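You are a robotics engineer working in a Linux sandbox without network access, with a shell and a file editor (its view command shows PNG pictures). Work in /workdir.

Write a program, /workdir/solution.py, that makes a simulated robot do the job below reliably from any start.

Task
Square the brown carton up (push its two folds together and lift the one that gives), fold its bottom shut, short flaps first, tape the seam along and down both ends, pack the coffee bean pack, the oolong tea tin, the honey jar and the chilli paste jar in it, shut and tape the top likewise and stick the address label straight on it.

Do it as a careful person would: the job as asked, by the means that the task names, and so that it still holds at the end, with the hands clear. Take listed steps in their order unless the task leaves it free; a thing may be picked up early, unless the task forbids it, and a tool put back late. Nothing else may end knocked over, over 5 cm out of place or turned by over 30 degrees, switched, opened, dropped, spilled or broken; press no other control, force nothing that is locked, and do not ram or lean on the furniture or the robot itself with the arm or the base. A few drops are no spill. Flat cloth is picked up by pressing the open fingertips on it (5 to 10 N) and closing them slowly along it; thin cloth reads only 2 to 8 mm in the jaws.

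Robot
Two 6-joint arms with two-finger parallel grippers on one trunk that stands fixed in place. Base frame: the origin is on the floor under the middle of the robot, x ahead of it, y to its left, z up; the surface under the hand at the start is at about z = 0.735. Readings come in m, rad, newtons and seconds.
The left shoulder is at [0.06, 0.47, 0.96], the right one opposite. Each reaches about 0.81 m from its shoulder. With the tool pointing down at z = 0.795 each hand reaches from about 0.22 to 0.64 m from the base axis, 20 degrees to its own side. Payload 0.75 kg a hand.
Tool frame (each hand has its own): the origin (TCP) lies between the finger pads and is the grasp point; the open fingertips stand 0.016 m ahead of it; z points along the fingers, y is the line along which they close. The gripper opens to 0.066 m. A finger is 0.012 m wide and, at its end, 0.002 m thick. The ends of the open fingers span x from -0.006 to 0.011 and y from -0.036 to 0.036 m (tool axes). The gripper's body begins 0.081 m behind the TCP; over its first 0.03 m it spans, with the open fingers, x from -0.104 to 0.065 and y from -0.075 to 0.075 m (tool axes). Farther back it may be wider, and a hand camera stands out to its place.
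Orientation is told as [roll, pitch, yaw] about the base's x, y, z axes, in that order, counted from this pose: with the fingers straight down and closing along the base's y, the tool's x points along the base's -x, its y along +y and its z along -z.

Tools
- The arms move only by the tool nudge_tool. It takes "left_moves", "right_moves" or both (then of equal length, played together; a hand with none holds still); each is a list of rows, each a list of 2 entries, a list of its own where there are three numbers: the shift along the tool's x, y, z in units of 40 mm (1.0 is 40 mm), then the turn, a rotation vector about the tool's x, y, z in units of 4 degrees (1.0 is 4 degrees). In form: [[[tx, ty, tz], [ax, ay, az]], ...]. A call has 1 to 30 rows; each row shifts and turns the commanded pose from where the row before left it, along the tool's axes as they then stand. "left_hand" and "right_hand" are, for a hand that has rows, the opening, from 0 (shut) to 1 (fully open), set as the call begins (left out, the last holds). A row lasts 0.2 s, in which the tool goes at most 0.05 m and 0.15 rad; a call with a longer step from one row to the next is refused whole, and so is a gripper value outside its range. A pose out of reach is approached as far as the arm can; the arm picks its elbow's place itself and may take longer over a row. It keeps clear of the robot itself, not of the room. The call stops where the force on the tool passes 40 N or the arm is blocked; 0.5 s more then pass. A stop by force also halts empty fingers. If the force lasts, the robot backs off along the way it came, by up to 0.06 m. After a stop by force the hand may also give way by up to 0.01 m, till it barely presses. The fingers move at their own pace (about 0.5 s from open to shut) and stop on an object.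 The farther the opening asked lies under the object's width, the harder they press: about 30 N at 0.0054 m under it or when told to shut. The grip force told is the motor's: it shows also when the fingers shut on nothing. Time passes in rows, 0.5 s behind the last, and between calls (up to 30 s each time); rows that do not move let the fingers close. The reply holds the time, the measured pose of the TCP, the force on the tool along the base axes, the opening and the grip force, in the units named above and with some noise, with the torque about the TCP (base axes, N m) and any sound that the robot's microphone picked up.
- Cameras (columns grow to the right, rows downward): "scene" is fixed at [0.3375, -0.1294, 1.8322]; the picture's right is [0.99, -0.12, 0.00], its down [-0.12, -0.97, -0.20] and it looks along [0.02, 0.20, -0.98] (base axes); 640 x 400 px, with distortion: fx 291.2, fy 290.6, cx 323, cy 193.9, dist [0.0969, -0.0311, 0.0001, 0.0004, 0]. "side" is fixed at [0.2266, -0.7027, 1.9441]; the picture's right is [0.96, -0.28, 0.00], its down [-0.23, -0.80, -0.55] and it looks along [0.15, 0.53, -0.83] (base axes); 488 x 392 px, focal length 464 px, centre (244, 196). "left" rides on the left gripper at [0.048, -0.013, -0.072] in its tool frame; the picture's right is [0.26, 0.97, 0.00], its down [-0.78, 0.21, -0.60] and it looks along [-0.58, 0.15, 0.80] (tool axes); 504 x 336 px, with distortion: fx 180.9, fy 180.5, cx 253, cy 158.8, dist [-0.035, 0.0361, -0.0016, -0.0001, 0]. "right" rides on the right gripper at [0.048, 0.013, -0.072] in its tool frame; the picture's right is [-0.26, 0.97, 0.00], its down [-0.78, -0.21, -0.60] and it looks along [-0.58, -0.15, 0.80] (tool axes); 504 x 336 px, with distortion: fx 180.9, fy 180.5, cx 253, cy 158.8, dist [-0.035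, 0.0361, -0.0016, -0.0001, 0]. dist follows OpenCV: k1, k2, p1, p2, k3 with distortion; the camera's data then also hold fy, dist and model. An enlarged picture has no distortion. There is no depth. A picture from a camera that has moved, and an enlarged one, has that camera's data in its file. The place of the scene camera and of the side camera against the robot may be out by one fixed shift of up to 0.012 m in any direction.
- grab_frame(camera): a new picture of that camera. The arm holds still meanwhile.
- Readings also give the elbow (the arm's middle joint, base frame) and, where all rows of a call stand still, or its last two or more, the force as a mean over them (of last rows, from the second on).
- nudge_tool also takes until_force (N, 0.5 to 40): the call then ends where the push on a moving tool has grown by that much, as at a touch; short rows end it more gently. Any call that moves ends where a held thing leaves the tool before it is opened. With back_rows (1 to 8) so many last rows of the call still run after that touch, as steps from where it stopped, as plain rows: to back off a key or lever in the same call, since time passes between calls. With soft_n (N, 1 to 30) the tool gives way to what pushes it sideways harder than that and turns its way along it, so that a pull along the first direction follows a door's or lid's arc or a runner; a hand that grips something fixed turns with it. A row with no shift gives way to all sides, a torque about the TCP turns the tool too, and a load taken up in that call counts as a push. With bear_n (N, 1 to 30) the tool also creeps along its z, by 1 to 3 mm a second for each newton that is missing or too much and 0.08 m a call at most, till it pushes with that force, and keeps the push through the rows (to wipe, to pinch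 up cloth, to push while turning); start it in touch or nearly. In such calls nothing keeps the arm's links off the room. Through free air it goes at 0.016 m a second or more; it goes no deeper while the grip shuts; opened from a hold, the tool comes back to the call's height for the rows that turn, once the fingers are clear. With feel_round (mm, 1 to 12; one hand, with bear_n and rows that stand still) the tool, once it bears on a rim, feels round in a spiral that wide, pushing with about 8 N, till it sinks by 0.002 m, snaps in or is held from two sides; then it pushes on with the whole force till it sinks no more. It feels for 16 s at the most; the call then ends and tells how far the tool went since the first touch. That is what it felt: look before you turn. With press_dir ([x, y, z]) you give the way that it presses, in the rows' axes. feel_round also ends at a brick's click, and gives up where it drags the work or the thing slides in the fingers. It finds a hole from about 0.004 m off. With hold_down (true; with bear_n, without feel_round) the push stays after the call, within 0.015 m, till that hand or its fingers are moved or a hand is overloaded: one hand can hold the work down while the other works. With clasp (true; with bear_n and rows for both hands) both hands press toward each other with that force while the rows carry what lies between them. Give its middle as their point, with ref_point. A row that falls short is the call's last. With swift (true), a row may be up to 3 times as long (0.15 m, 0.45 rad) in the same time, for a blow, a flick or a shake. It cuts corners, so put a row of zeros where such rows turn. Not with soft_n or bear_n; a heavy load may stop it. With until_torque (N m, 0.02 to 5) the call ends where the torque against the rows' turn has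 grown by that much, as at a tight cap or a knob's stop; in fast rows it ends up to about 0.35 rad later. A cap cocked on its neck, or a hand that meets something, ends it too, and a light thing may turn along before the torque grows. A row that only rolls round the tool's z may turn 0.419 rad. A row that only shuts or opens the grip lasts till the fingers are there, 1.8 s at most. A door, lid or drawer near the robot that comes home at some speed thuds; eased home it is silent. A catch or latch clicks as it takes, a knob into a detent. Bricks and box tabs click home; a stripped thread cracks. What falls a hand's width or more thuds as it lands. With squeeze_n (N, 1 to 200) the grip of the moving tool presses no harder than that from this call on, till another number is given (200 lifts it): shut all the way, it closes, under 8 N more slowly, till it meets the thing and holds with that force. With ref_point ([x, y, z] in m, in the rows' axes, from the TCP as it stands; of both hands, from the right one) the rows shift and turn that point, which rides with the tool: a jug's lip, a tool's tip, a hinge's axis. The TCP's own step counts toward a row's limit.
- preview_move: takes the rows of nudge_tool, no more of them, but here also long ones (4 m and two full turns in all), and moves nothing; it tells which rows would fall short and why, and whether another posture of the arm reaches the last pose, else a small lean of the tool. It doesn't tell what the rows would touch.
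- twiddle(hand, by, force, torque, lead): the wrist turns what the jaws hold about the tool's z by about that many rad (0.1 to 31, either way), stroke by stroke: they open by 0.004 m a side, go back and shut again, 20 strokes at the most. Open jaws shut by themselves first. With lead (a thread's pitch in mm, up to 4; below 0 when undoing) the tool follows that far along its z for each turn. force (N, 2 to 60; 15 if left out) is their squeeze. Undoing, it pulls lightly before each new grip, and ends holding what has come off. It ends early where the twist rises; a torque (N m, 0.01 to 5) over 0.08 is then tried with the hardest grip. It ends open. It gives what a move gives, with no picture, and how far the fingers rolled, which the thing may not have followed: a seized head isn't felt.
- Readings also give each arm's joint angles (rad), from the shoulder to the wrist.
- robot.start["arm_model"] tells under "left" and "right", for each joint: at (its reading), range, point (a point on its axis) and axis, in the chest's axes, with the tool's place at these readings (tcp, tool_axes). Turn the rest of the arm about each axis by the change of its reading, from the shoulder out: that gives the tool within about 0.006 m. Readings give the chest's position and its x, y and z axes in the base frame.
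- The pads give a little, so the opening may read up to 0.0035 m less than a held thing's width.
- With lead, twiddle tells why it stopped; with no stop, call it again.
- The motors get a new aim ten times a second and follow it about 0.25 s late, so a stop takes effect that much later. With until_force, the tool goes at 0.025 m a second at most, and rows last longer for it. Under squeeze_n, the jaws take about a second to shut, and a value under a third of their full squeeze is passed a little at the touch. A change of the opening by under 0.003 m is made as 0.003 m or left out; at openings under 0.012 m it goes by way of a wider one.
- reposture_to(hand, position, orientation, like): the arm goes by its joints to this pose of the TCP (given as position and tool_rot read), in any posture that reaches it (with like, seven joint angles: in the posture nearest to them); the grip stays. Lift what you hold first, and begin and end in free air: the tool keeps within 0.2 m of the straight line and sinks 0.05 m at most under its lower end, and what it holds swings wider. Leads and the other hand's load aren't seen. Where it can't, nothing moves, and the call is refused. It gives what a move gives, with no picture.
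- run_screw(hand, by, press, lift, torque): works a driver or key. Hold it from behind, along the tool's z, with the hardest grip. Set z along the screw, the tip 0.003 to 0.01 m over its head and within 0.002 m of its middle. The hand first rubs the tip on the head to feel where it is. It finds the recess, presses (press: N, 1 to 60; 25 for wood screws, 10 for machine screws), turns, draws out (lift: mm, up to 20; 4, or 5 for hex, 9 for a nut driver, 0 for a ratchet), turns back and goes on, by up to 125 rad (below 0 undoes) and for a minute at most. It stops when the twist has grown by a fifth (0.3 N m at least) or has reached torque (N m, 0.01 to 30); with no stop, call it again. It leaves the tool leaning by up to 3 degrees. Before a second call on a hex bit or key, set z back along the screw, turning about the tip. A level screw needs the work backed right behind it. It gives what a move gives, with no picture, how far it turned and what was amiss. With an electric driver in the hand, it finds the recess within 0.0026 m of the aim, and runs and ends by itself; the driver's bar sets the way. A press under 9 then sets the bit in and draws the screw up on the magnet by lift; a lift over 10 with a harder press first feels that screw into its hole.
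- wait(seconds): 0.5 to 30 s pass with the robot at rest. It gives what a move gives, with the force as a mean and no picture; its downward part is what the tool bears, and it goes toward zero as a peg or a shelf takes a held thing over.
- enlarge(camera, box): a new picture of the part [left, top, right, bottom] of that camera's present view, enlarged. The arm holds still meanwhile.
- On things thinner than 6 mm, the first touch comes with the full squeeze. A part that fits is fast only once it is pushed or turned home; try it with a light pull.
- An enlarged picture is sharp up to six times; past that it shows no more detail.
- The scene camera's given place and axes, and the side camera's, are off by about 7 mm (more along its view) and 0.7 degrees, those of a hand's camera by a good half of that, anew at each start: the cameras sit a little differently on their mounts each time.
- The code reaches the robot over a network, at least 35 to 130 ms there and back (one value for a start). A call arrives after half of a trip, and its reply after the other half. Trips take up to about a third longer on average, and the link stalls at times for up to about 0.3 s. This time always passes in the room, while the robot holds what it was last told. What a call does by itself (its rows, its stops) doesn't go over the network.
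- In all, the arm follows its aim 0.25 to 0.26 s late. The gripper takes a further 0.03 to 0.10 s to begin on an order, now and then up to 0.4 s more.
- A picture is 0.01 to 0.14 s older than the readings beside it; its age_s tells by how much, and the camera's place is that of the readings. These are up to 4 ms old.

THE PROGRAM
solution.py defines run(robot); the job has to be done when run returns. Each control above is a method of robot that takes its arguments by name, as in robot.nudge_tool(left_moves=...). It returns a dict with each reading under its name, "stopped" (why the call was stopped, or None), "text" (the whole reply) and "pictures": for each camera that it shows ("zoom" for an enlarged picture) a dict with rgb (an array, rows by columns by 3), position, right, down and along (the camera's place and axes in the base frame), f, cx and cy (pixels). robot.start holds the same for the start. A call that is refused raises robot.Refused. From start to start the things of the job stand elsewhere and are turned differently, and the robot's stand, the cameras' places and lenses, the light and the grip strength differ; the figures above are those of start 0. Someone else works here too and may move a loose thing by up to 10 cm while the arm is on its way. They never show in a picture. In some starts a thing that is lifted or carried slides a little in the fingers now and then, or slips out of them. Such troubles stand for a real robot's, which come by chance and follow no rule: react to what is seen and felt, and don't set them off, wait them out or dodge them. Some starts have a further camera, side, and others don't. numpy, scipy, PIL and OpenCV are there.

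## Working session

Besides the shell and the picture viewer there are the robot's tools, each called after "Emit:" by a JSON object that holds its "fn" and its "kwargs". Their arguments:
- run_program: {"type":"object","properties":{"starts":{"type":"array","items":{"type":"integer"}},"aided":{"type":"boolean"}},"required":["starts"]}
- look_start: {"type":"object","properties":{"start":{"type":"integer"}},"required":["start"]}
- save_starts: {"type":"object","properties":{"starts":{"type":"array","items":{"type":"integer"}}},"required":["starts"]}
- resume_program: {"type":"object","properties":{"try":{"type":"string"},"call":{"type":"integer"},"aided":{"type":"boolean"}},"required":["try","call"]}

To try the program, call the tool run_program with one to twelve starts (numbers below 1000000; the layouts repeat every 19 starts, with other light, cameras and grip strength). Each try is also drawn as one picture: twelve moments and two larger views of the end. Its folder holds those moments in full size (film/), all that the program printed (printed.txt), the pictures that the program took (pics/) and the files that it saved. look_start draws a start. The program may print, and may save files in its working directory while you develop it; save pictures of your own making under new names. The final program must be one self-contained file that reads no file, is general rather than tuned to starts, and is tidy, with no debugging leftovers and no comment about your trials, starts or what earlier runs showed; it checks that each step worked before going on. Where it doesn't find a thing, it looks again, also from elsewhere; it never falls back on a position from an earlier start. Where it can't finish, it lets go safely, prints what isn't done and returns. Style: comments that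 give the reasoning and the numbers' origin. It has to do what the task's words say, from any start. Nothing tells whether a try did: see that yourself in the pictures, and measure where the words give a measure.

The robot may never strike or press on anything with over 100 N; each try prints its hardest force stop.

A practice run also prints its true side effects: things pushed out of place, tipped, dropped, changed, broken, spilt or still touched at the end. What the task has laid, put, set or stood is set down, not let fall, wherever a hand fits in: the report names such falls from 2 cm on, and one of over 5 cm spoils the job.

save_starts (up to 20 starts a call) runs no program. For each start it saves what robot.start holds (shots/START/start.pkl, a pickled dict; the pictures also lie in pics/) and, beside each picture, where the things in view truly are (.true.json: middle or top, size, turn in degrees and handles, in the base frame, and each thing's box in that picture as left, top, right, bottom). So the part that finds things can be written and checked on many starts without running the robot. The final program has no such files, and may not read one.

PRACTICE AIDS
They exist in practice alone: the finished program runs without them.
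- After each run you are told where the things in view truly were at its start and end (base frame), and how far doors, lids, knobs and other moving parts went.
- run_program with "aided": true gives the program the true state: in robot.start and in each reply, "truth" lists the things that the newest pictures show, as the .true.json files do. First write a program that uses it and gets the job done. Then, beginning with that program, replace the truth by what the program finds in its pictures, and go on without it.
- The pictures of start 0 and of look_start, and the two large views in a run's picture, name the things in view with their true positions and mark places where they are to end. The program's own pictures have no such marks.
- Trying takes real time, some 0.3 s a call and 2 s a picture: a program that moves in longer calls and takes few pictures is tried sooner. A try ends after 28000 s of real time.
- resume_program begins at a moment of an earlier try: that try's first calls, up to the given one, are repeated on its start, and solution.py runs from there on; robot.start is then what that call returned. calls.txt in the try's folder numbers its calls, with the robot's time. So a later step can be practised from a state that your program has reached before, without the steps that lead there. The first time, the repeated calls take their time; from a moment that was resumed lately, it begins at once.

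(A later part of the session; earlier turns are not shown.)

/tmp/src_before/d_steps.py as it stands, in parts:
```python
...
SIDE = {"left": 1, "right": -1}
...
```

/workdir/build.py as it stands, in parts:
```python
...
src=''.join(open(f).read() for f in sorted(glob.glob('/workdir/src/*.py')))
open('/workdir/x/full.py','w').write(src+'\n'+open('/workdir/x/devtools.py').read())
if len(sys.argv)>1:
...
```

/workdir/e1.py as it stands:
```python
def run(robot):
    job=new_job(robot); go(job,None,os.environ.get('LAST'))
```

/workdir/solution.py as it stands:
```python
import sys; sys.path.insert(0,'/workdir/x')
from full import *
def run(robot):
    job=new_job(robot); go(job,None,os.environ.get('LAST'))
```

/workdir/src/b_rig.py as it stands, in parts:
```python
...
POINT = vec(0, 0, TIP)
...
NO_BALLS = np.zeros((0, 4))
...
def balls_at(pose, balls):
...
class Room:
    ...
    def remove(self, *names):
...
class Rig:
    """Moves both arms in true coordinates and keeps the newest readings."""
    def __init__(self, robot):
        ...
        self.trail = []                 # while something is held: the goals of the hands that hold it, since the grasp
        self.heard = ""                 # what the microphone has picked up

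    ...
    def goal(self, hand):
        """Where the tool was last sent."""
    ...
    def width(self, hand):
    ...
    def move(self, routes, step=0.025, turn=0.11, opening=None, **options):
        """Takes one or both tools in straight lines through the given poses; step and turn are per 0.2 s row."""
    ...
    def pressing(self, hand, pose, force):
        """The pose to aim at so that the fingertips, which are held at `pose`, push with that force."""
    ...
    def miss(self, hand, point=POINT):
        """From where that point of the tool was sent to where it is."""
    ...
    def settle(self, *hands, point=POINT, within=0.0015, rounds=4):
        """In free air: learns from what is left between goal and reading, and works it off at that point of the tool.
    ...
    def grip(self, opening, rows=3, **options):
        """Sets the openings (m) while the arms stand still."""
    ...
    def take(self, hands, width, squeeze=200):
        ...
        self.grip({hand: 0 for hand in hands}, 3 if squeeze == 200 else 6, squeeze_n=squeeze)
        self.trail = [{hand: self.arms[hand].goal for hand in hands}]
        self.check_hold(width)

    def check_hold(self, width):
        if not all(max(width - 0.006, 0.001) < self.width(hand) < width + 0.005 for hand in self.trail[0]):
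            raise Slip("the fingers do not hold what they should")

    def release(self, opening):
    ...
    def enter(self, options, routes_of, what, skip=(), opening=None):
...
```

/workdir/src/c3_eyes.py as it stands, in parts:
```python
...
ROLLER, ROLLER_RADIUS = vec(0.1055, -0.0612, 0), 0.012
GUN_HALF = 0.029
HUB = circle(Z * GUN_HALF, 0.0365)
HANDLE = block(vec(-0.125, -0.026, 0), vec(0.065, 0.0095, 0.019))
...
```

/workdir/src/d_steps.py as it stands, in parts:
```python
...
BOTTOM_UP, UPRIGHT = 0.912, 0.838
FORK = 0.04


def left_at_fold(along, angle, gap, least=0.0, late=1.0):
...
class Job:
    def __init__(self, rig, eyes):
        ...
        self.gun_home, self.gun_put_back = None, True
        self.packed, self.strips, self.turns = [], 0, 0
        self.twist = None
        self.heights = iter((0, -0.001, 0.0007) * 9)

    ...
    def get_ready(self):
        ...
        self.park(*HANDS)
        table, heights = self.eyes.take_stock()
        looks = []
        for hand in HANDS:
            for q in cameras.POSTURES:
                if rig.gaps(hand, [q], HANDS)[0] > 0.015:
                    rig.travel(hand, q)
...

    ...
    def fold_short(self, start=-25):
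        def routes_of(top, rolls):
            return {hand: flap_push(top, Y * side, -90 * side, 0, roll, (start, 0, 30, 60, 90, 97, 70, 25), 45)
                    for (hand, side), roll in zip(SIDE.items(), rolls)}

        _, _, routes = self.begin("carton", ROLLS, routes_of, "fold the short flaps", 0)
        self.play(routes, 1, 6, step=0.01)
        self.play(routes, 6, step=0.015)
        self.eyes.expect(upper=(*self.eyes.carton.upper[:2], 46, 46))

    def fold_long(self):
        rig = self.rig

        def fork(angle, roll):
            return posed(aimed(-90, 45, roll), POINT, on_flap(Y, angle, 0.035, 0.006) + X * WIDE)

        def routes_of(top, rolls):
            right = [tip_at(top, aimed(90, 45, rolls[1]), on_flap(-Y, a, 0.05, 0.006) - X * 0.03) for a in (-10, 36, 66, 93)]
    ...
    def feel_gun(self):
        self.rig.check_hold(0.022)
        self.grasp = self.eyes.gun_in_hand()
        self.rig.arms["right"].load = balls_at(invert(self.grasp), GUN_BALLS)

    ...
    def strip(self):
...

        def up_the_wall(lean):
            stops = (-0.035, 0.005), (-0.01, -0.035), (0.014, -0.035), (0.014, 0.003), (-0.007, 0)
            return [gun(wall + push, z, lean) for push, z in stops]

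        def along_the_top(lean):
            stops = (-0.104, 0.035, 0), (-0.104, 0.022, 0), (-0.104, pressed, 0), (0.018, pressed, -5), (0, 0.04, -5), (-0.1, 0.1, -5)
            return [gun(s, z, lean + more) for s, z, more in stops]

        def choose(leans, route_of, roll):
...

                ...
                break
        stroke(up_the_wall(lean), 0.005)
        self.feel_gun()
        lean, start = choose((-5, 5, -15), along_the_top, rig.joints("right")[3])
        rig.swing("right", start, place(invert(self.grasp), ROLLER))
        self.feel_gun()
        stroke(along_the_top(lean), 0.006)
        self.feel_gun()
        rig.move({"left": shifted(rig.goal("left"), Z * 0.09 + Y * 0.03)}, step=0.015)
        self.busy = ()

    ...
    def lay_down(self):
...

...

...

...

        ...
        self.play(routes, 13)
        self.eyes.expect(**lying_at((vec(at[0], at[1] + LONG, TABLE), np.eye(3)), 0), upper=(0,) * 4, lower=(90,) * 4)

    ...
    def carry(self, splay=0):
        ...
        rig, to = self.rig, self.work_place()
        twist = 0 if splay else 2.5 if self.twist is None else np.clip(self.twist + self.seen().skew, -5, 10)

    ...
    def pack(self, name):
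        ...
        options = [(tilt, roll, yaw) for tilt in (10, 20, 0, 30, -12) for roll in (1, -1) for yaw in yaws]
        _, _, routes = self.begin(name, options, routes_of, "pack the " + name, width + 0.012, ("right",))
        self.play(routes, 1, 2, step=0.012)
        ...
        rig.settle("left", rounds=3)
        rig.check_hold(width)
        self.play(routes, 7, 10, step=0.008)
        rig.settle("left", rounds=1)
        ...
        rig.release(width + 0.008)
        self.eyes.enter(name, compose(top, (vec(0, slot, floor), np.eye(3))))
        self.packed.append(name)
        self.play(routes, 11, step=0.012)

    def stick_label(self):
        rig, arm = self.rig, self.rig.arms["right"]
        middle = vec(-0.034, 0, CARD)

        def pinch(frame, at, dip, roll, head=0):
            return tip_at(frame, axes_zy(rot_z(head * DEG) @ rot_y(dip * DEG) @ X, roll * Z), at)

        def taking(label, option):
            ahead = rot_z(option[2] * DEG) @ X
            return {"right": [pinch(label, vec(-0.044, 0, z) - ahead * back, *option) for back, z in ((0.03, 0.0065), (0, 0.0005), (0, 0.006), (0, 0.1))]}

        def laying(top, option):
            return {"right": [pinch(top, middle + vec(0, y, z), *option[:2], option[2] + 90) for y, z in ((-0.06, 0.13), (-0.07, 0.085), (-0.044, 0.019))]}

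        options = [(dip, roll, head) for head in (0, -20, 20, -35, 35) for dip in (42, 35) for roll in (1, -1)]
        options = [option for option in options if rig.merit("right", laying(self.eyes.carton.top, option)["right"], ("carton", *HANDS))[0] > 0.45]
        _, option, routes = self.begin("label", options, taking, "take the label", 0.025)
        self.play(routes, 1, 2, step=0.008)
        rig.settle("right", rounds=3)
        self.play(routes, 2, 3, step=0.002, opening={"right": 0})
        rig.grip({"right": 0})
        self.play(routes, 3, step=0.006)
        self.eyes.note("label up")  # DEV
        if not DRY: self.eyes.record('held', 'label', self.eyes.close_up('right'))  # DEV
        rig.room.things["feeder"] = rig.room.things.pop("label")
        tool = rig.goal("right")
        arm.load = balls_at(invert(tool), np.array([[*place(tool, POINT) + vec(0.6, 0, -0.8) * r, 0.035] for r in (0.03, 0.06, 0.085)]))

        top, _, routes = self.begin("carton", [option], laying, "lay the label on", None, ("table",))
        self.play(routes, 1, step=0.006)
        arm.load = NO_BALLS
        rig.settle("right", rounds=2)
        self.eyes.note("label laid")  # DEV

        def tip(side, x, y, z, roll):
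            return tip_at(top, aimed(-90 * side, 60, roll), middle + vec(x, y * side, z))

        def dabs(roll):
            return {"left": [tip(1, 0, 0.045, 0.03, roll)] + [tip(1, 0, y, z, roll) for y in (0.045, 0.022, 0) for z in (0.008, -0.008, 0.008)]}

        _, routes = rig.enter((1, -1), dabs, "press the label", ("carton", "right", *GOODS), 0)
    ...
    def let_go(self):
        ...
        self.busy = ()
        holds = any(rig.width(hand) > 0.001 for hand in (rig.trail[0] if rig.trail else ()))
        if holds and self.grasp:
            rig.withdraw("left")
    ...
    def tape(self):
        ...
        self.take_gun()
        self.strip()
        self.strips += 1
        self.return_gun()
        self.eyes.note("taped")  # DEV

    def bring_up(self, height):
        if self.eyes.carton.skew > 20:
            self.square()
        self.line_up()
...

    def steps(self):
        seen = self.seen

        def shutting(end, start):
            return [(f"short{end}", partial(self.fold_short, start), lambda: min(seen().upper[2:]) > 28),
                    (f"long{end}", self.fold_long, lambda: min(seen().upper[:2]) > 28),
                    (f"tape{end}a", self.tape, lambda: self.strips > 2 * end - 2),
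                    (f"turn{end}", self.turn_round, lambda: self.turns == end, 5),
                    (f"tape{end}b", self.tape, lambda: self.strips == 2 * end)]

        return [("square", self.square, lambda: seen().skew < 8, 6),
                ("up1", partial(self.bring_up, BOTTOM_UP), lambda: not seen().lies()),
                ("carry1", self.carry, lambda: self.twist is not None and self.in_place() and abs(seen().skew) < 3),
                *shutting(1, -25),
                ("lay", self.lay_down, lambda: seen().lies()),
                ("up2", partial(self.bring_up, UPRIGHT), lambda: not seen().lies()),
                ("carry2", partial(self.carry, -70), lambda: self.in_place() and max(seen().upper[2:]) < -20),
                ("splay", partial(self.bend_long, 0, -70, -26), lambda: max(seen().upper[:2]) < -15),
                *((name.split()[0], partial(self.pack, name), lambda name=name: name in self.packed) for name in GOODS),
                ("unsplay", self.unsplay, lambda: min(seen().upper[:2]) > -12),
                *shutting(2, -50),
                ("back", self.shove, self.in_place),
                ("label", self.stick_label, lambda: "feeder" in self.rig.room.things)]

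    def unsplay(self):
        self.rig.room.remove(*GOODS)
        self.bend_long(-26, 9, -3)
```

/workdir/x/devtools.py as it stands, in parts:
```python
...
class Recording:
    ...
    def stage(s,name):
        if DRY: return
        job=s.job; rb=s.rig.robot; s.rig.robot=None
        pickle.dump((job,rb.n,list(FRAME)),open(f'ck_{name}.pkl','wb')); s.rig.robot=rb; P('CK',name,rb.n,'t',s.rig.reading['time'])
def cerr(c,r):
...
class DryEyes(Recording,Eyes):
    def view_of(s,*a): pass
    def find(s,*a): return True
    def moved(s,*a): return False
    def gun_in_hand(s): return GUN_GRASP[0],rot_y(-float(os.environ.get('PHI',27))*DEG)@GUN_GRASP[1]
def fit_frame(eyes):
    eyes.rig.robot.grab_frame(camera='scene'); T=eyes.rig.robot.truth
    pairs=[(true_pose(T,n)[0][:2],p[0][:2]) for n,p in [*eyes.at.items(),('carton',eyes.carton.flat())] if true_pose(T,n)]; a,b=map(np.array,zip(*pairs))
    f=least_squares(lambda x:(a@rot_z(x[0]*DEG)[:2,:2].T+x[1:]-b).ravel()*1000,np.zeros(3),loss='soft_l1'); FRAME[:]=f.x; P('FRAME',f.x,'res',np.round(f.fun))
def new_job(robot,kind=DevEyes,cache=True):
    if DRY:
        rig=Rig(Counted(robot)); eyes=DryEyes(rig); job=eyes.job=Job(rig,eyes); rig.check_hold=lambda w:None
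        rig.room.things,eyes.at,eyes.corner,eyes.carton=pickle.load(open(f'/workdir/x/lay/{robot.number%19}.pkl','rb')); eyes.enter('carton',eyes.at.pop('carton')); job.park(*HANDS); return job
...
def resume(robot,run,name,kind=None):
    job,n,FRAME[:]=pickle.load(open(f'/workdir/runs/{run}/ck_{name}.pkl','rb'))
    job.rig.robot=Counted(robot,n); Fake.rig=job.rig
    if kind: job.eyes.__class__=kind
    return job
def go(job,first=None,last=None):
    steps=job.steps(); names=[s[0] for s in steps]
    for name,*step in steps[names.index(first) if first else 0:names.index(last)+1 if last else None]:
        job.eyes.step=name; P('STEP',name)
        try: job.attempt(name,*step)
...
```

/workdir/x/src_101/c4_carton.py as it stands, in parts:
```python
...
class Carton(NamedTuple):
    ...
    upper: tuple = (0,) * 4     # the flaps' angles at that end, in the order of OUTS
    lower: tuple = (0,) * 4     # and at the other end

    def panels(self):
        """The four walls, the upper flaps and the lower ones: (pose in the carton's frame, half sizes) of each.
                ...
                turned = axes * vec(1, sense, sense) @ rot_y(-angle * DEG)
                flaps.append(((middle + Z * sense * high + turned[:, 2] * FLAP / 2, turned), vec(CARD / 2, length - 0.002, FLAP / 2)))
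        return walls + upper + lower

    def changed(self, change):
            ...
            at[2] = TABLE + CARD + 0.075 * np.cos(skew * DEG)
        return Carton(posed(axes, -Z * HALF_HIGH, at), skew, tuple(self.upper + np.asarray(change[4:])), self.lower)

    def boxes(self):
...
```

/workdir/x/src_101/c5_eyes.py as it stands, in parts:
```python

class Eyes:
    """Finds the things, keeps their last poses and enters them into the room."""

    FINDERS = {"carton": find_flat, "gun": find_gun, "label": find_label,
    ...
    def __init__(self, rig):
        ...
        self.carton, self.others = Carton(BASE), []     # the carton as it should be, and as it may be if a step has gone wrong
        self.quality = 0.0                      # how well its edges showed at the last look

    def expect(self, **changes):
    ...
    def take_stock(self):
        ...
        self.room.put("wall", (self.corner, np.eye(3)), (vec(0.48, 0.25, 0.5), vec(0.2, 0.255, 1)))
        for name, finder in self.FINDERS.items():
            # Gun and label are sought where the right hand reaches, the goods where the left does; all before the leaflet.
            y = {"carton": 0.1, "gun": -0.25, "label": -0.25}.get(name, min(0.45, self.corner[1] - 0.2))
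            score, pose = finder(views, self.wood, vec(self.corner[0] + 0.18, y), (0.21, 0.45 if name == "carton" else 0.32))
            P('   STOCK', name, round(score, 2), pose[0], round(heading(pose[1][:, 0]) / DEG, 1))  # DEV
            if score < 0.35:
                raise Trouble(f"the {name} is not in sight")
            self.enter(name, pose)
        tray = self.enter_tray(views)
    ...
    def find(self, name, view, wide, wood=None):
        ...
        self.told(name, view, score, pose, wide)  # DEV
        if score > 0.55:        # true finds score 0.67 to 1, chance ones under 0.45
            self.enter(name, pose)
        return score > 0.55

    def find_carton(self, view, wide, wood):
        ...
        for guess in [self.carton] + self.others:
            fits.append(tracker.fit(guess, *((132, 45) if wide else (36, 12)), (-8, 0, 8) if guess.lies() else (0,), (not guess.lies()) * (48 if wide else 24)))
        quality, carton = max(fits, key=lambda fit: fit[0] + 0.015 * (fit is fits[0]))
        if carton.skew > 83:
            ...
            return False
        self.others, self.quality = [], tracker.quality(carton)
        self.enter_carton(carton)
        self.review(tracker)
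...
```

```bash
cd /workdir && cat > x/g4.py <<'EOF'
import sys; sys.path.insert(0,'/workdir/x')
from ds import *
np.set_printoptions(precision=2)
for run in sorted(glob.glob('/workdir/runs/'+sys.argv[1])):
    rs=records(run); first={}
    for r in rs:
        if r['kind']=='look' and r['name']=='carton': first.setdefault(r['step'],r)
    if 'unsplay' not in first: continue
    print(run.split('/')[-1],end=' ')
    for nm,nxt in zip(GOODS,['chilli','honey','oolong','unsplay']):
        out=[]
        for r in (first[nxt],first[nm.split()[0]]):
            v=unpack(r); top=r['found'].top; pose=compose(top,(vec(0,GOODS[nm][3],TABLE+.008-top[0][2]),np.eye(3)))
            lines=placed(pose,outline(nm)); E=Edges(v)
            ev,sh=E.best(lambda n:lines+vec(*n,0),np.array(list(product(np.arange(-3,4)*.003,repeat=2))),vec(.002,.002))
            out.append('%.2f %s'%(ev,np.round(sh*1000).astype(int)))
        print(nm[:6],*out,end='; ')
    print()
EOF
python3 x/g4.py '101_*'; python3 x/t6.py '101_*'
```

```text
101_start0 coffee 0.33 [-1 -5] 0.07 [-8 -6]; chilli 0.32 [ 0 -4] 0.09 [ 8 -8]; honey  0.31 [1 0] 0.10 [ -1 -10]; oolong 0.24 [-2  0] 0.06 [-10  -3]; 
101_start1 coffee 0.29 [-1  1] 0.21 [-11 -10]; chilli 0.23 [ 1 -1] 0.07 [-9  9]; honey  0.28 [-1  1] 0.07 [11 -8]; oolong 0.27 [0 3] 0.07 [8 9]; 
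101_start16 coffee 0.24 [-1 -1] 0.11 [-2 13]; chilli 0.25 [-2  2] 0.07 [  4 -13]; honey  0.29 [-1  1] 0.08 [6 0]; oolong 0.29 [-2  1] 0.06 [ -6 -12]; 
101_start3 coffee 0.24 [-2 -4] 0.14 [18 -7]; chilli 0.26 [2 1] 0.07 [ -5 -11]; honey  0.26 [ 0 -5] 0.13 [ 2 -2]; oolong 0.21 [-1  0] 0.06 [-11  17]; 
```

```bash
cd /workdir && cat > /tmp/p1.py <<'EOF'
import sys; sys.path.insert(0,'/workdir/x'); from sub import sub
# ---- carton: taped
sub('src/c3_eyes.py','GUN_HALF = 0.029\n','GUN_HALF, TAPE_HALF = 0.029, 0.024\n')
sub('src/c4_carton.py',
'''    lower: tuple = (0,) * 4     # and at the other end
''','''    lower: tuple = (0,) * 4     # and at the other end
    taped: bool = False         # whether tape covers the upper seam; the long flaps then show as far as its edges
''',
'''                flaps.append(((middle + Z * sense * high + turned[:, 2] * FLAP / 2, turned), vec(CARD / 2, length - 0.002, FLAP / 2)))
''','''                half = (FLAP - TAPE_HALF * (self.taped and flaps is upper and out[0] != 0)) / 2
                flaps.append(((middle + Z * sense * high + turned[:, 2] * half, turned), vec(CARD / 2, length - 0.002, half)))
''',
'''        return Carton(posed(axes, -Z * HALF_HIGH, at), skew, tuple(self.upper + np.asarray(change[4:])), self.lower)
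''','''        return self._replace(top=posed(axes, -Z * HALF_HIGH, at), skew=skew, upper=tuple(self.upper + np.asarray(change[4:])))
''')
sub('src/c5_eyes.py',
'''        self.quality = 0.0                      # how well its edges showed at the last look
''','''        self.quality, self.edges = 0.0, None    # how well its edges showed at the last look, and that picture's edges
        self.unsure = []                        # the things that the survey did not show clearly
''',
'''        for name, finder in self.FINDERS.items():
            # Gun''','''        self.unsure = []
        for name, finder in self.FINDERS.items():
            # Gun''',
'''            score, pose = finder(views, self.wood, vec(self.corner[0] + 0.18, y), (0.21, 0.45 if name == "carton" else 0.32))
''','''            score, pose = finder(views, self.wood, vec(self.corner[0] + 0.19, y), (0.2, 0.45 if name == "carton" else 0.32))
''',
'''            if score < 0.35:
                raise Trouble(f"the {name} is not in sight")
''','''            if score < FOUND:
                self.unsure.append(name)
''',
'''        if score > 0.55:        # true finds score 0.67 to 1, chance ones under 0.45
            self.enter(name, pose)
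        return score > 0.55
''','''        if score > FOUND:
            self.enter(name, pose)
        return score > FOUND
''',
'''            fits.append(tracker.fit(guess, *((132, 45) if wide else (36, 12)), (-8, 0, 8) if guess.lies() else (0,), (not guess.lies()) * (48 if wide else 24)))
''','''            flaps = 0 if guess.lies() or guess.taped else 48 if wide else 24
            fits.append(tracker.fit(guess, *((132, 45) if wide else (36, 12)), (-8, 0, 8) if guess.lies() else (0,), flaps))
''',
'''        self.others, self.quality = [], tracker.quality(carton)
''','''        self.others, self.quality, self.edges = [], tracker.quality(carton), tracker
''',
'''    def in_place(self, name, edges):<<>>    def review(self, edges):''',
'''    def in_place(self, name, edges, least=0.07, within=0.006):
        """Whether a picture shows the outline of a small thing that near to where it should be."""
        lines = placed(self.at[name], outline(name))
        tried = np.array(list(product(np.arange(-5, 6) * 0.003, repeat=2)))
        evidence, shift = edges.best(lambda numbers: lines + vec(*numbers, 0), tried, vec(0.002, 0.002))
        self.seen = name, round(evidence, 2), np.round(shift * 1000)  # DEV
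        return evidence > least and norm(shift) < within

    def taped_to(self):
        """For six stretches of the seam, from right to left: whether the last look showed both edges of tape there."""
        lines = np.array([[[[np.linspace(vec(x * side, y, CARD), vec(x * side, y + 0.035, CARD), 8)]
                            for x in TAPE_HALF + np.arange(-5, 6) / 1000] for side in (1, -1)] for y in np.arange(-3, 3) * 0.035])
        evidence = self.edges.along(self.edges.fine, placed(self.carton.top, lines)).max(-1).mean(-1)
        P('   TAPE', np.round(evidence, 2))  # DEV
        return evidence > 0.14      # 0.22 to 0.35 with tape, under 0.1 on bare card

    def label_turn(self, expected):
        """By how much the label that the last look showed on the carton is turned from a pose; None if none showed."""
        tried = np.array(list(product(np.arange(-5, 6) * 0.003, np.arange(-7, 8) * 0.003, np.arange(-5, 6) * 3 * DEG)))
        evidence, change = self.edges.best(lambda change: placed(nudged(expected, change), outline("label")), tried, vec(0.002, 0.002, DEG))
        P('   LABEL', round(evidence, 2), np.round(change * [1000, 1000, 1 / DEG], 1))  # DEV
        return change[2] if evidence > 0.18 else None       # 0.27 to 0.36 with it, up to 0.12 without

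''',
'''

class Eyes:''','''

FOUND = 0.52        # the finders score 0.64 to 1 on their thing, and under 0.45 by chance


class Eyes:''')
# ---- rig
sub('src/b_rig.py',
'''        self.heard = ""  ''','''        self.held = 0.0                 # and its width
        self.heard = ""  ''',
'''        self.trail = [{hand: self.arms[hand].goal for hand in hands}]
        self.check_hold(width)

    def check_hold(self, width):
        if not all(max(width - 0.006, 0.001) < self.width(hand) < width + 0.005 for hand in self.trail[0]):
            raise Slip("the fingers do not hold what they should")
''','''        self.trail, self.held = [{hand: self.arms[hand].goal for hand in hands}], width
        self.check_hold()

    def check_hold(self):
        least = max(self.held - 0.006, min(self.held, 0.001))
        if not all(least <= self.width(hand) < self.held + 0.005 for hand in self.trail[0]):
            raise Slip("the fingers do not hold what they should")
''')
sub('x/devtools.py','rig.check_hold=lambda w:None','rig.check_hold=lambda:None',
"    def moved(s,*a): return False\n","    def moved(s,*a): return False\n    def taped_to(s): return np.ones(6,bool)\n    def label_turn(s,e): return 0.\n    def in_place(s,*a): return True\n",
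"    def find(s,*a): return True\n","    def find(s,name,*a): return name!='label' or 'label' in s.room.things\n",
'''    steps=job.steps(); names=[s[0] for s in steps]
    for name,*step in steps[names.index(first) if first else 0:names.index(last)+1 if last else None]:
''','''    names='square up1 carry1 short1 long1 tape1a turn1 tape1b lay up2 carry2 splay coffee chilli honey oolong unsplay short2 long2 tape2a turn2 tape2b back label smooth'.split()
    steps=[(n,*s[1:]) for n,s in zip(names,job.steps(),strict=True)]
    for name,*step in steps[names.index(first) if first else 0:names.index(last)+1 if last else None]:
''')
sub('src/d_steps.py',
'''        self.packed, self.strips, self.turns = [], 0, 0
''','''        self.packed, self.strips, self.turns, self.smoothed = [], 0, 0, False
''',
'''        self.eyes.take_stock()

    def work_place''','''        self.eyes.take_stock()
        for name in self.eyes.unsure:
            self.look(name, wide=True)

    def work_place''',
# ---- long flaps
'''        def routes_of(top, rolls):
            right = [tip_at<<>>        rig.take(["left"], CARD)''',
'''        def routes_of(top, rolls):
            # The pushes face each other, or they would shear the open carton till the short flaps jam between the long ones.
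            right = [tip_at(top, aimed(75, 45, rolls[1]), on_flap(-Y, a, 0.05, 0.006) + X * x)
                     for a, x in ((-10, 0.05), (36, 0.05), (66, 0.045), (92, -0.02))]
            left = [compose(top, pose) for pose in [shifted(fork(-10, rolls[0]), Y * 0.03)] + [fork(a, rolls[0]) for a in (30, 60, 87)]]
            routes = {"left": left + [compose(top, with_flap(X, 40, fork(87, rolls[0])))], "right": right}
            for hand, side in SIDE.items():
                routes[hand][3] = rig.pressing(hand, routes[hand][3], top[1] @ vec(0, -2 * side, -3))
            return routes

        if max(self.seen().upper[:2]) > 12:     # an earlier try has left a long flap leaning inward
            self.bend_long(max(self.seen().upper[:2]), -12, 2)
        top, rolls, routes = self.begin("carton", ROLLS, routes_of, "take the far flap", 0.025)
        rig.grip({"right": 0}, rows=1)
        self.play(routes, 1, 4, step=0.008)
''',
# ---- tape
'        self.rig.check_hold(0.022)\n','        self.rig.check_hold()\n',
'''        def up_the_wall(lean):
            stops = (-0.035, 0.005), (-0.01, -0.035), (0.014, -0.035), (0.014, 0.003), (-0.007, 0)
''','''        def up_the_wall(lean, more=0.0):
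            stops = (-0.035, 0.005), (-0.01, -0.035), (0.014 + more, -0.035), (0.014 + more, 0.003), (-0.007, 0)
''',
'''        def along_the_top(lean):
            stops = (-0.104, 0.035, 0), (-0.104, 0.022, 0), (-0.104, pressed, 0), (0.018, pressed, -5), (0, 0.04, -5), (-0.1, 0.1, -5)
            return [gun(s, z, lean + more) for s, z, more in stops]
''','''        def along_the_top(lean, more=0.0):
            stops = (-0.104, 0.035, 0), (-0.104, 0.022, 0), (-0.104, pressed - more, 0), (0.018, pressed - more, -5), (0, 0.04, -5), (-0.1, 0.1, -5)
            return [gun(s, z, lean + turn) for s, z, turn in stops]
''',
'''        def stroke(route, speed):<<>>        for _ in range(2):''',
'''        def stroke(route_of, lean, speed, rips):
            """Presses the roller on and rolls it; harder, if the tape was not heard to run off that often."""
            for more in (0, 0.004):
                route = route_of(lean, more)
                rig.move({"right": route[1]}, step=0.012)
                rig.settle("right", rounds=3)
                rig.heard = ""
                rig.move({"right": route[2]}, step=0.005)
                rig.move({"right": route[3]}, step=speed)
                P('   RIPS', rig.heard.count("rip"), np.round(rig.miss("right") * 1000))  # DEV
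                if DRY: rig.heard = "rip" * 4  # DEV
                self.eyes.note("rolled")  # DEV
                rig.move({"right": route[4:]}, step=0.011)
                self.feel_gun()
                if rig.heard.count("rip") >= rips:
                    return
            raise Trouble("the tape does not run off the gun")

''',
'''        stroke(up_the_wall(lean), 0.005)
        self.feel_gun()
''','''        stroke(up_the_wall, lean, 0.005, 1)
''',
'''        stroke(along_the_top(lean), 0.006)
        self.feel_gun()
''','''        stroke(along_the_top, lean, 0.006, 2)
        self.eyes.expect(upper=(90,) * 4, taped=True)
''',
'''upper=(0,) * 4, lower=(90,) * 4)''','''upper=(0,) * 4, lower=(90,) * 4, taped=False)''',
'        rig.check_hold(width)\n','        rig.check_hold()\n',
'''        self.eyes.enter(name, compose(top, (vec(0, slot, floor), np.eye(3))))
        self.packed.append(name)
        self.play(routes, 11, step=0.012)
''','''        self.eyes.enter(name, compose(top, (vec(0, slot, floor), np.eye(3))))
        self.packed.append(name)
        self.play(routes, 11, step=0.012)
        self.look("carton")
        # Its outline scores 0.21 to 0.33 in its place there; the empty place, up to 0.14.
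        if not self.eyes.in_place(name, self.eyes.edges, 0.16, 0.012):
            print(f"the {name} does not show clearly in its place in the carton")
            self.eyes.enter(name, item)
            if self.eyes.find(name, self.eyes.view_of(name, True), True):
                self.packed.remove(name)
            else:
                rig.room.remove(name)
        P('   PACKED', getattr(self.eyes, 'seen', ''))  # DEV
''',
'''        _, _, routes = self.begin(name, options, routes_of, "pack the "''','''        item, _, routes = self.begin(name, options, routes_of, "pack the "''',
'    def stick_label(self):<<>>    # ----------------------------------------------------------- the whole job',
'''    def stick_label(self):
        rig, arm = self.rig, self.rig.arms["right"]

        def pinch(frame, at, dip, roll, head):
            return tip_at(frame, axes_zy(rot_z(head * DEG) @ rot_y(dip * DEG) @ X, roll * Z), at)

        def end(option):
            return 0.013 * np.cos(option[2] * DEG) - LABEL[0]

        def taking(label, option):
            ahead = rot_z(option[2] * DEG) @ X
            stops = (0.03, 0.0075), (0, 0.0005), (0, 0.006), (0, 0.1)
            return {"right": [pinch(label, vec(end(option), 0, z) - ahead * back, *option) for back, z in stops]}

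        def laying(top, option):
            stops = (-0.016, 0.13), (-0.026, 0.085), (0, 0.019)
            return {"right": [pinch(compose(top, LABEL_PLACE), vec(end(option) + x, 0, z), *option) for x, z in stops]}

        options = [(dip, roll, head) for head in (0, -20, 20, -35, 35) for dip in (42, 35) for roll in (1, -1)]
        options = [option for option in options if rig.merit("right", laying(self.seen().top, option)["right"], ("carton", *HANDS))[0] > 0.45]
        _, option, routes = self.begin("label", options, taking, "take the label", 0.032)
        self.play(routes, 1, 2, step=0.008)
        rig.settle("right", rounds=3)
        self.play(routes, 2, 3, step=0.002, opening={"right": 0})
        rig.take(["right"], 0)
        self.play(routes, 3, step=0.006)
        self.eyes.note("label up")  # DEV
        if not DRY: self.eyes.record('held', 'label', self.eyes.close_up('right'))  # DEV
        rig.room.things["feeder"] = rig.room.things.pop("label")
        tool = rig.goal("right")
        arm.load = balls_at(invert(tool), np.array([[*place(tool, POINT) + vec(0.6, 0, -0.8) * r, 0.035] for r in (0.03, 0.06, 0.085)]))

        top, _, routes = self.begin("carton", [option], laying, "lay the label on", None, ("table",))
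        if self.eyes.find("label", self.eyes.view_of("label", False), False):
            rig.room.remove("feeder")
            rig.release(0.032)
            raise Slip("the label has stayed on its backing")
        self.play(routes, 1, step=0.006)
        arm.load, rig.trail = NO_BALLS, rig.trail[-1:]      # from here on it sticks, and cannot be taken back
        rig.settle("right", rounds=2)
        self.eyes.note("label laid")  # DEV

        def dabs(roll):
            stops = [(0.045, 0.03)] + [(y, z) for y in (0.045, 0.022, 0) for z in (0.008, -0.008, 0.008)]
            return {"left": [self.on_label(top, 1, roll, 0, *stop) for stop in stops]}

        _, routes = rig.enter((1, -1), dabs, "press the label", ("carton", "right", *GOODS), 0)
        rig.settle("left", rounds=2)
        self.play(routes, 1, -1, step=0.006)
        rig.release(0.012)
        rig.move({"right": drawn_back(rig.goal("right"), 0.02)}, step=0.004)
        rig.move({"right": drawn_back(rig.goal("right"), 0.05)}, step=0.01)
        rig.move({"left": shifted(rig.goal("left"), Z * 0.04)}, step=0.01)
        self.eyes.note("label free")  # DEV

    @staticmethod
    def on_label(top, side, roll, x, y, z):
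        return tip_at(top, aimed(-90 * side, 60, roll), LABEL_PLACE[0] + vec(x, y * side, z))

    def label_turn(self):
        return self.eyes.label_turn(compose(self.seen().top, LABEL_PLACE))

    def smooth_label(self):
        def routes_of(top, rolls):
            stops = [(x, y, z) for x in (0, -0.027, 0.027) for y, z in ((0.007, 0.008), (0.007, -0.008), (0.052, -0.008), (0.052, 0.008))]
            return {hand: [self.on_label(top, side, roll, *stop) for stop in [(0, 0.012, 0.03), *stops, (0.027, 0.06, 0.06)]]
                    for (hand, side), roll in zip(SIDE.items(), rolls)}

        _, _, routes = self.begin("carton", ROLLS, routes_of, "smooth the label", 0)
        self.play(routes, 1, step=0.008)
        self.smoothed = True

''',
'FORK = 0.04\n','FORK = 0.04\nLABEL_PLACE = vec(-0.031, 0, CARD), rot_z(np.pi / 2)\n',
'''        holds = any(rig.width(hand) > 0.001 for hand in (rig.trail[0] if rig.trail else ()))
''','''        holds = any(rig.width(hand) >= min(rig.held, 0.001) for hand in (rig.trail[0] if rig.trail else ()))
''',
'''        self.strip()
        self.strips += 1
        self.return_gun()
        self.eyes.note("taped")  # DEV
''','''        self.strip()
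        self.strips += 1
        self.return_gun()
        self.eyes.note("taped")  # DEV
        self.look("carton")
        if self.eyes.taped_to()[:3].sum() < 2:
            self.strips -= 1
''',
'    def steps(self):<<>>    def unsplay(self):',
'''    def steps(self):
        """The job's steps: what each is called, what does it, what tells that it is done, and at times how often to try."""
        seen = self.seen

        def shutting(end, strips, start):
            return [(f"fold the {end}'s short flaps", partial(self.fold_short, start), lambda: min(seen().upper[2:]) > 28),
                    (f"fold the {end}'s long flaps", self.fold_long, lambda: min(seen().upper[:2]) > 28),
                    (f"tape the {end}'s seam and one end", self.tape, lambda: self.strips > strips),
                    (f"turn the carton round for the {end}'s other end", self.turn_round, lambda: 2 * self.turns > strips, 5),
                    (f"tape the rest of the {end}'s seam and that end", self.tape, lambda: self.strips > strips + 1)]

        return [("square the carton up", self.square, lambda: seen().skew < 8, 6),
                ("stand it bottom up", partial(self.bring_up, BOTTOM_UP), lambda: not seen().lies()),
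                ("set it straight", self.carry, lambda: self.twist is not None and self.in_place() and abs(seen().skew) < 3),
                *shutting("bottom", 0, -25),
                ("lay it down", self.lay_down, lambda: seen().lies()),
                ("stand it on its bottom", partial(self.bring_up, UPRIGHT), lambda: not seen().lies()),
                ("spread its short flaps", partial(self.carry, -70), lambda: self.in_place() and max(seen().upper[2:]) < -20),
                ("spread its long flaps", partial(self.bend_long, 0, -70, -26), lambda: max(seen().upper[:2]) < -15),
                *((f"pack the {name}", partial(self.pack, name), lambda name=name: name in self.packed) for name in GOODS),
                ("raise the top's long flaps", self.unsplay, lambda: min(seen().upper[:2]) > -12),
                *shutting("top", 2, -50),
                ("push the carton back for the label", self.shove, self.in_place),
                ("lay the label on", self.stick_label, lambda: "feeder" in self.rig.room.things and self.label_turn() is not None),
                ("smooth the label down", self.smooth_label, lambda: self.smoothed)]

''',
'''        twist = 0 if splay else 2.5 if''','''        twist = 0 if splay else 3.2 if''')
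open('/workdir/src/e_run.py','w').write('''

def run(robot):
    rig = Rig(robot)
    job = Job(rig, Eyes(rig))
    steps = job.steps()
    try:
        job.get_ready()
        while steps:
            job.attempt(*steps[0])
            steps.pop(0)
        job.park(*HANDS)
    except (Trouble, robot.Refused) as trouble:
        print(f"Stopped: {trouble}. Not done: {'; '.join(step[0] for step in steps) or 'park the hands'}.")
''')
EOF
python3 /tmp/p1.py && ./build.py e1.py && time T=3 ./dry $(seq 0 18)
```

```text
layout 0 sim 987 s cpu 10 s pack the chilli paste jar 0.64; pack the honey jar 0.96
layout 1 sim 1027 s cpu 11 s pack the chilli paste jar 0.64; pack the honey jar 0.96
layout 3 sim 1111 s cpu 16 s take the far flap 0.8; lay the carton down 0.63 30; carry the carton 0.74; pack the coffee bean pack 0.88; pack the chilli paste jar 0.52; pack the honey jar 0.95
layout 2 sim 1120 s cpu 25 s squeeze the folds 0.95; open the carton out 0.67; take the far flap 0.8; pack the coffee bean pack 0.88; pack the chilli paste jar 0.52; pack the honey jar 0.95
layout 4 sim 1066 s cpu 13 s take the far flap 0.8; carry the carton 0.86; pack the coffee bean pack 0.88; pack the chilli paste jar 0.52; pack the honey jar 0.95
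layout 5 sim 1018 s cpu 11 s take the tape gun 0.72 0; take the tape gun 0.72 0; pack the chilli paste jar 0.64; pack the honey jar 0.96; take the tape gun 0.72 0; take the tape gun 0.72 0
layout 7 sim 1018 s cpu 11 s pack the chilli paste jar 0.69; pack the honey jar 0.96
layout 6 sim 1071 s cpu 24 s slide the flat carton 0.87; carry the carton 0.49; pack the chilli paste jar 0.69; pack the honey jar 0.96; take the far flap 0.95; fold the near flap 0.96
layout 8 sim 1076 s cpu 13 s squeeze the folds 0.92; take the tape gun 0.72 0; take the tape gun 0.72 0; carry the carton 0.61; pack the chilli paste jar 0.69; pack the honey jar 0.96; take the tape gun 0.72 0; take the tape gun 0.72 0; take the label 0.78; lay the label on 0.53
layout 9 sim 1033 s cpu 12 s stand the carton up 0.71; take the tape gun 0.66 0; take the tape gun 0.66 0; pack the coffee bean pack 0.98; pack the chilli paste jar 0.52; pack the honey jar 0.95; take the tape gun 0.66 0; take the tape gun 0.66 0; lay the label on 0.91
layout 10 sim 1031 s cpu 11 s take the tape gun 0.39 0; take the tape gun 0.39 0; pack the chilli paste jar 0.69; pack the honey jar 0.96; take the far flap 0.96; take the tape gun 0.39 0; take the tape gun 0.39 0
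layout 11 sim 1074 s cpu 16 s take the far flap 0.8; take the tape gun 0.73 0; take the tape gun 0.73 0; pack the coffee bean pack 0.88; pack the chilli paste jar 0.52; pack the honey jar 0.95; take the tape gun 0.73 0; take the tape gun 0.73 0; lay the label on 0.76
layout 12 sim 1022 s cpu 11 s pack the chilli paste jar 0.69; pack the honey jar 0.96; take the far flap 0.96
layout 14 sim 1014 s cpu 11 s pack the chilli paste jar 0.64; pack the honey jar 0.96
layout 13 sim 1043 s cpu 13 s fold the near flap 0.67; pack the chilli paste jar 0.69; pack the honey jar 0.96; take the far flap 0.96; fold the near flap 0.78; move the carton 0.85; smooth the label 0.91
layout 15 sim 1035 s cpu 12 s pack the chilli paste jar 0.69; pack the honey jar 0.96
layout 16 sim 1033 s cpu 18 s pack the chilli paste jar 0.64; pack the honey jar 0.96
layout 17 sim 999 s cpu 15 s pack the chilli paste jar 0.64; pack the honey jar 0.96
layout 18 sim 1020 s cpu 13 s pack the chilli paste jar 0.69; pack the honey jar 0.96; take the far flap 0.96
real	2m23.547s
user	4m38.941s
sys	0m1.546s
```

```bash
cd /workdir && cat > /tmp/p1.py <<'EOF'
import sys; sys.path.insert(0,'/workdir/x'); from sub import sub
sub('x/devtools.py',
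"        job=s.job; rb=s.rig.robot; s.rig.robot=None\n","        job=s.job; rb=s.rig.robot; s.rig.robot=None; ed,s.edges=s.edges,None\n",
"s.rig.robot=rb; P('CK'","s.rig.robot=rb; s.edges=ed; P('CK'",
"    job.rig.robot=Counted(robot,n); Fake.rig=job.rig\n","    job.rig.robot=Counted(robot,n); Fake.rig=job.rig; job.looked=None\n")
EOF
python3 /tmp/p1.py && ./build.py e1.py && ./dry 2 && rm -rf x/src_102 && cp -r src x/src_102 && df -h /workdir | tail -1 && du -sh runs
```

```text
layout 2 sim 1120 s cpu 27 s squeeze the folds 0.95; open the carton out 0.67; take the far flap 0.8; pack the coffee bean pack 0.88; pack the chilli paste jar 0.52; pack the honey jar 0.95
/dev/vda        252G  6.2G   75G   8% /
4.3G	runs
```

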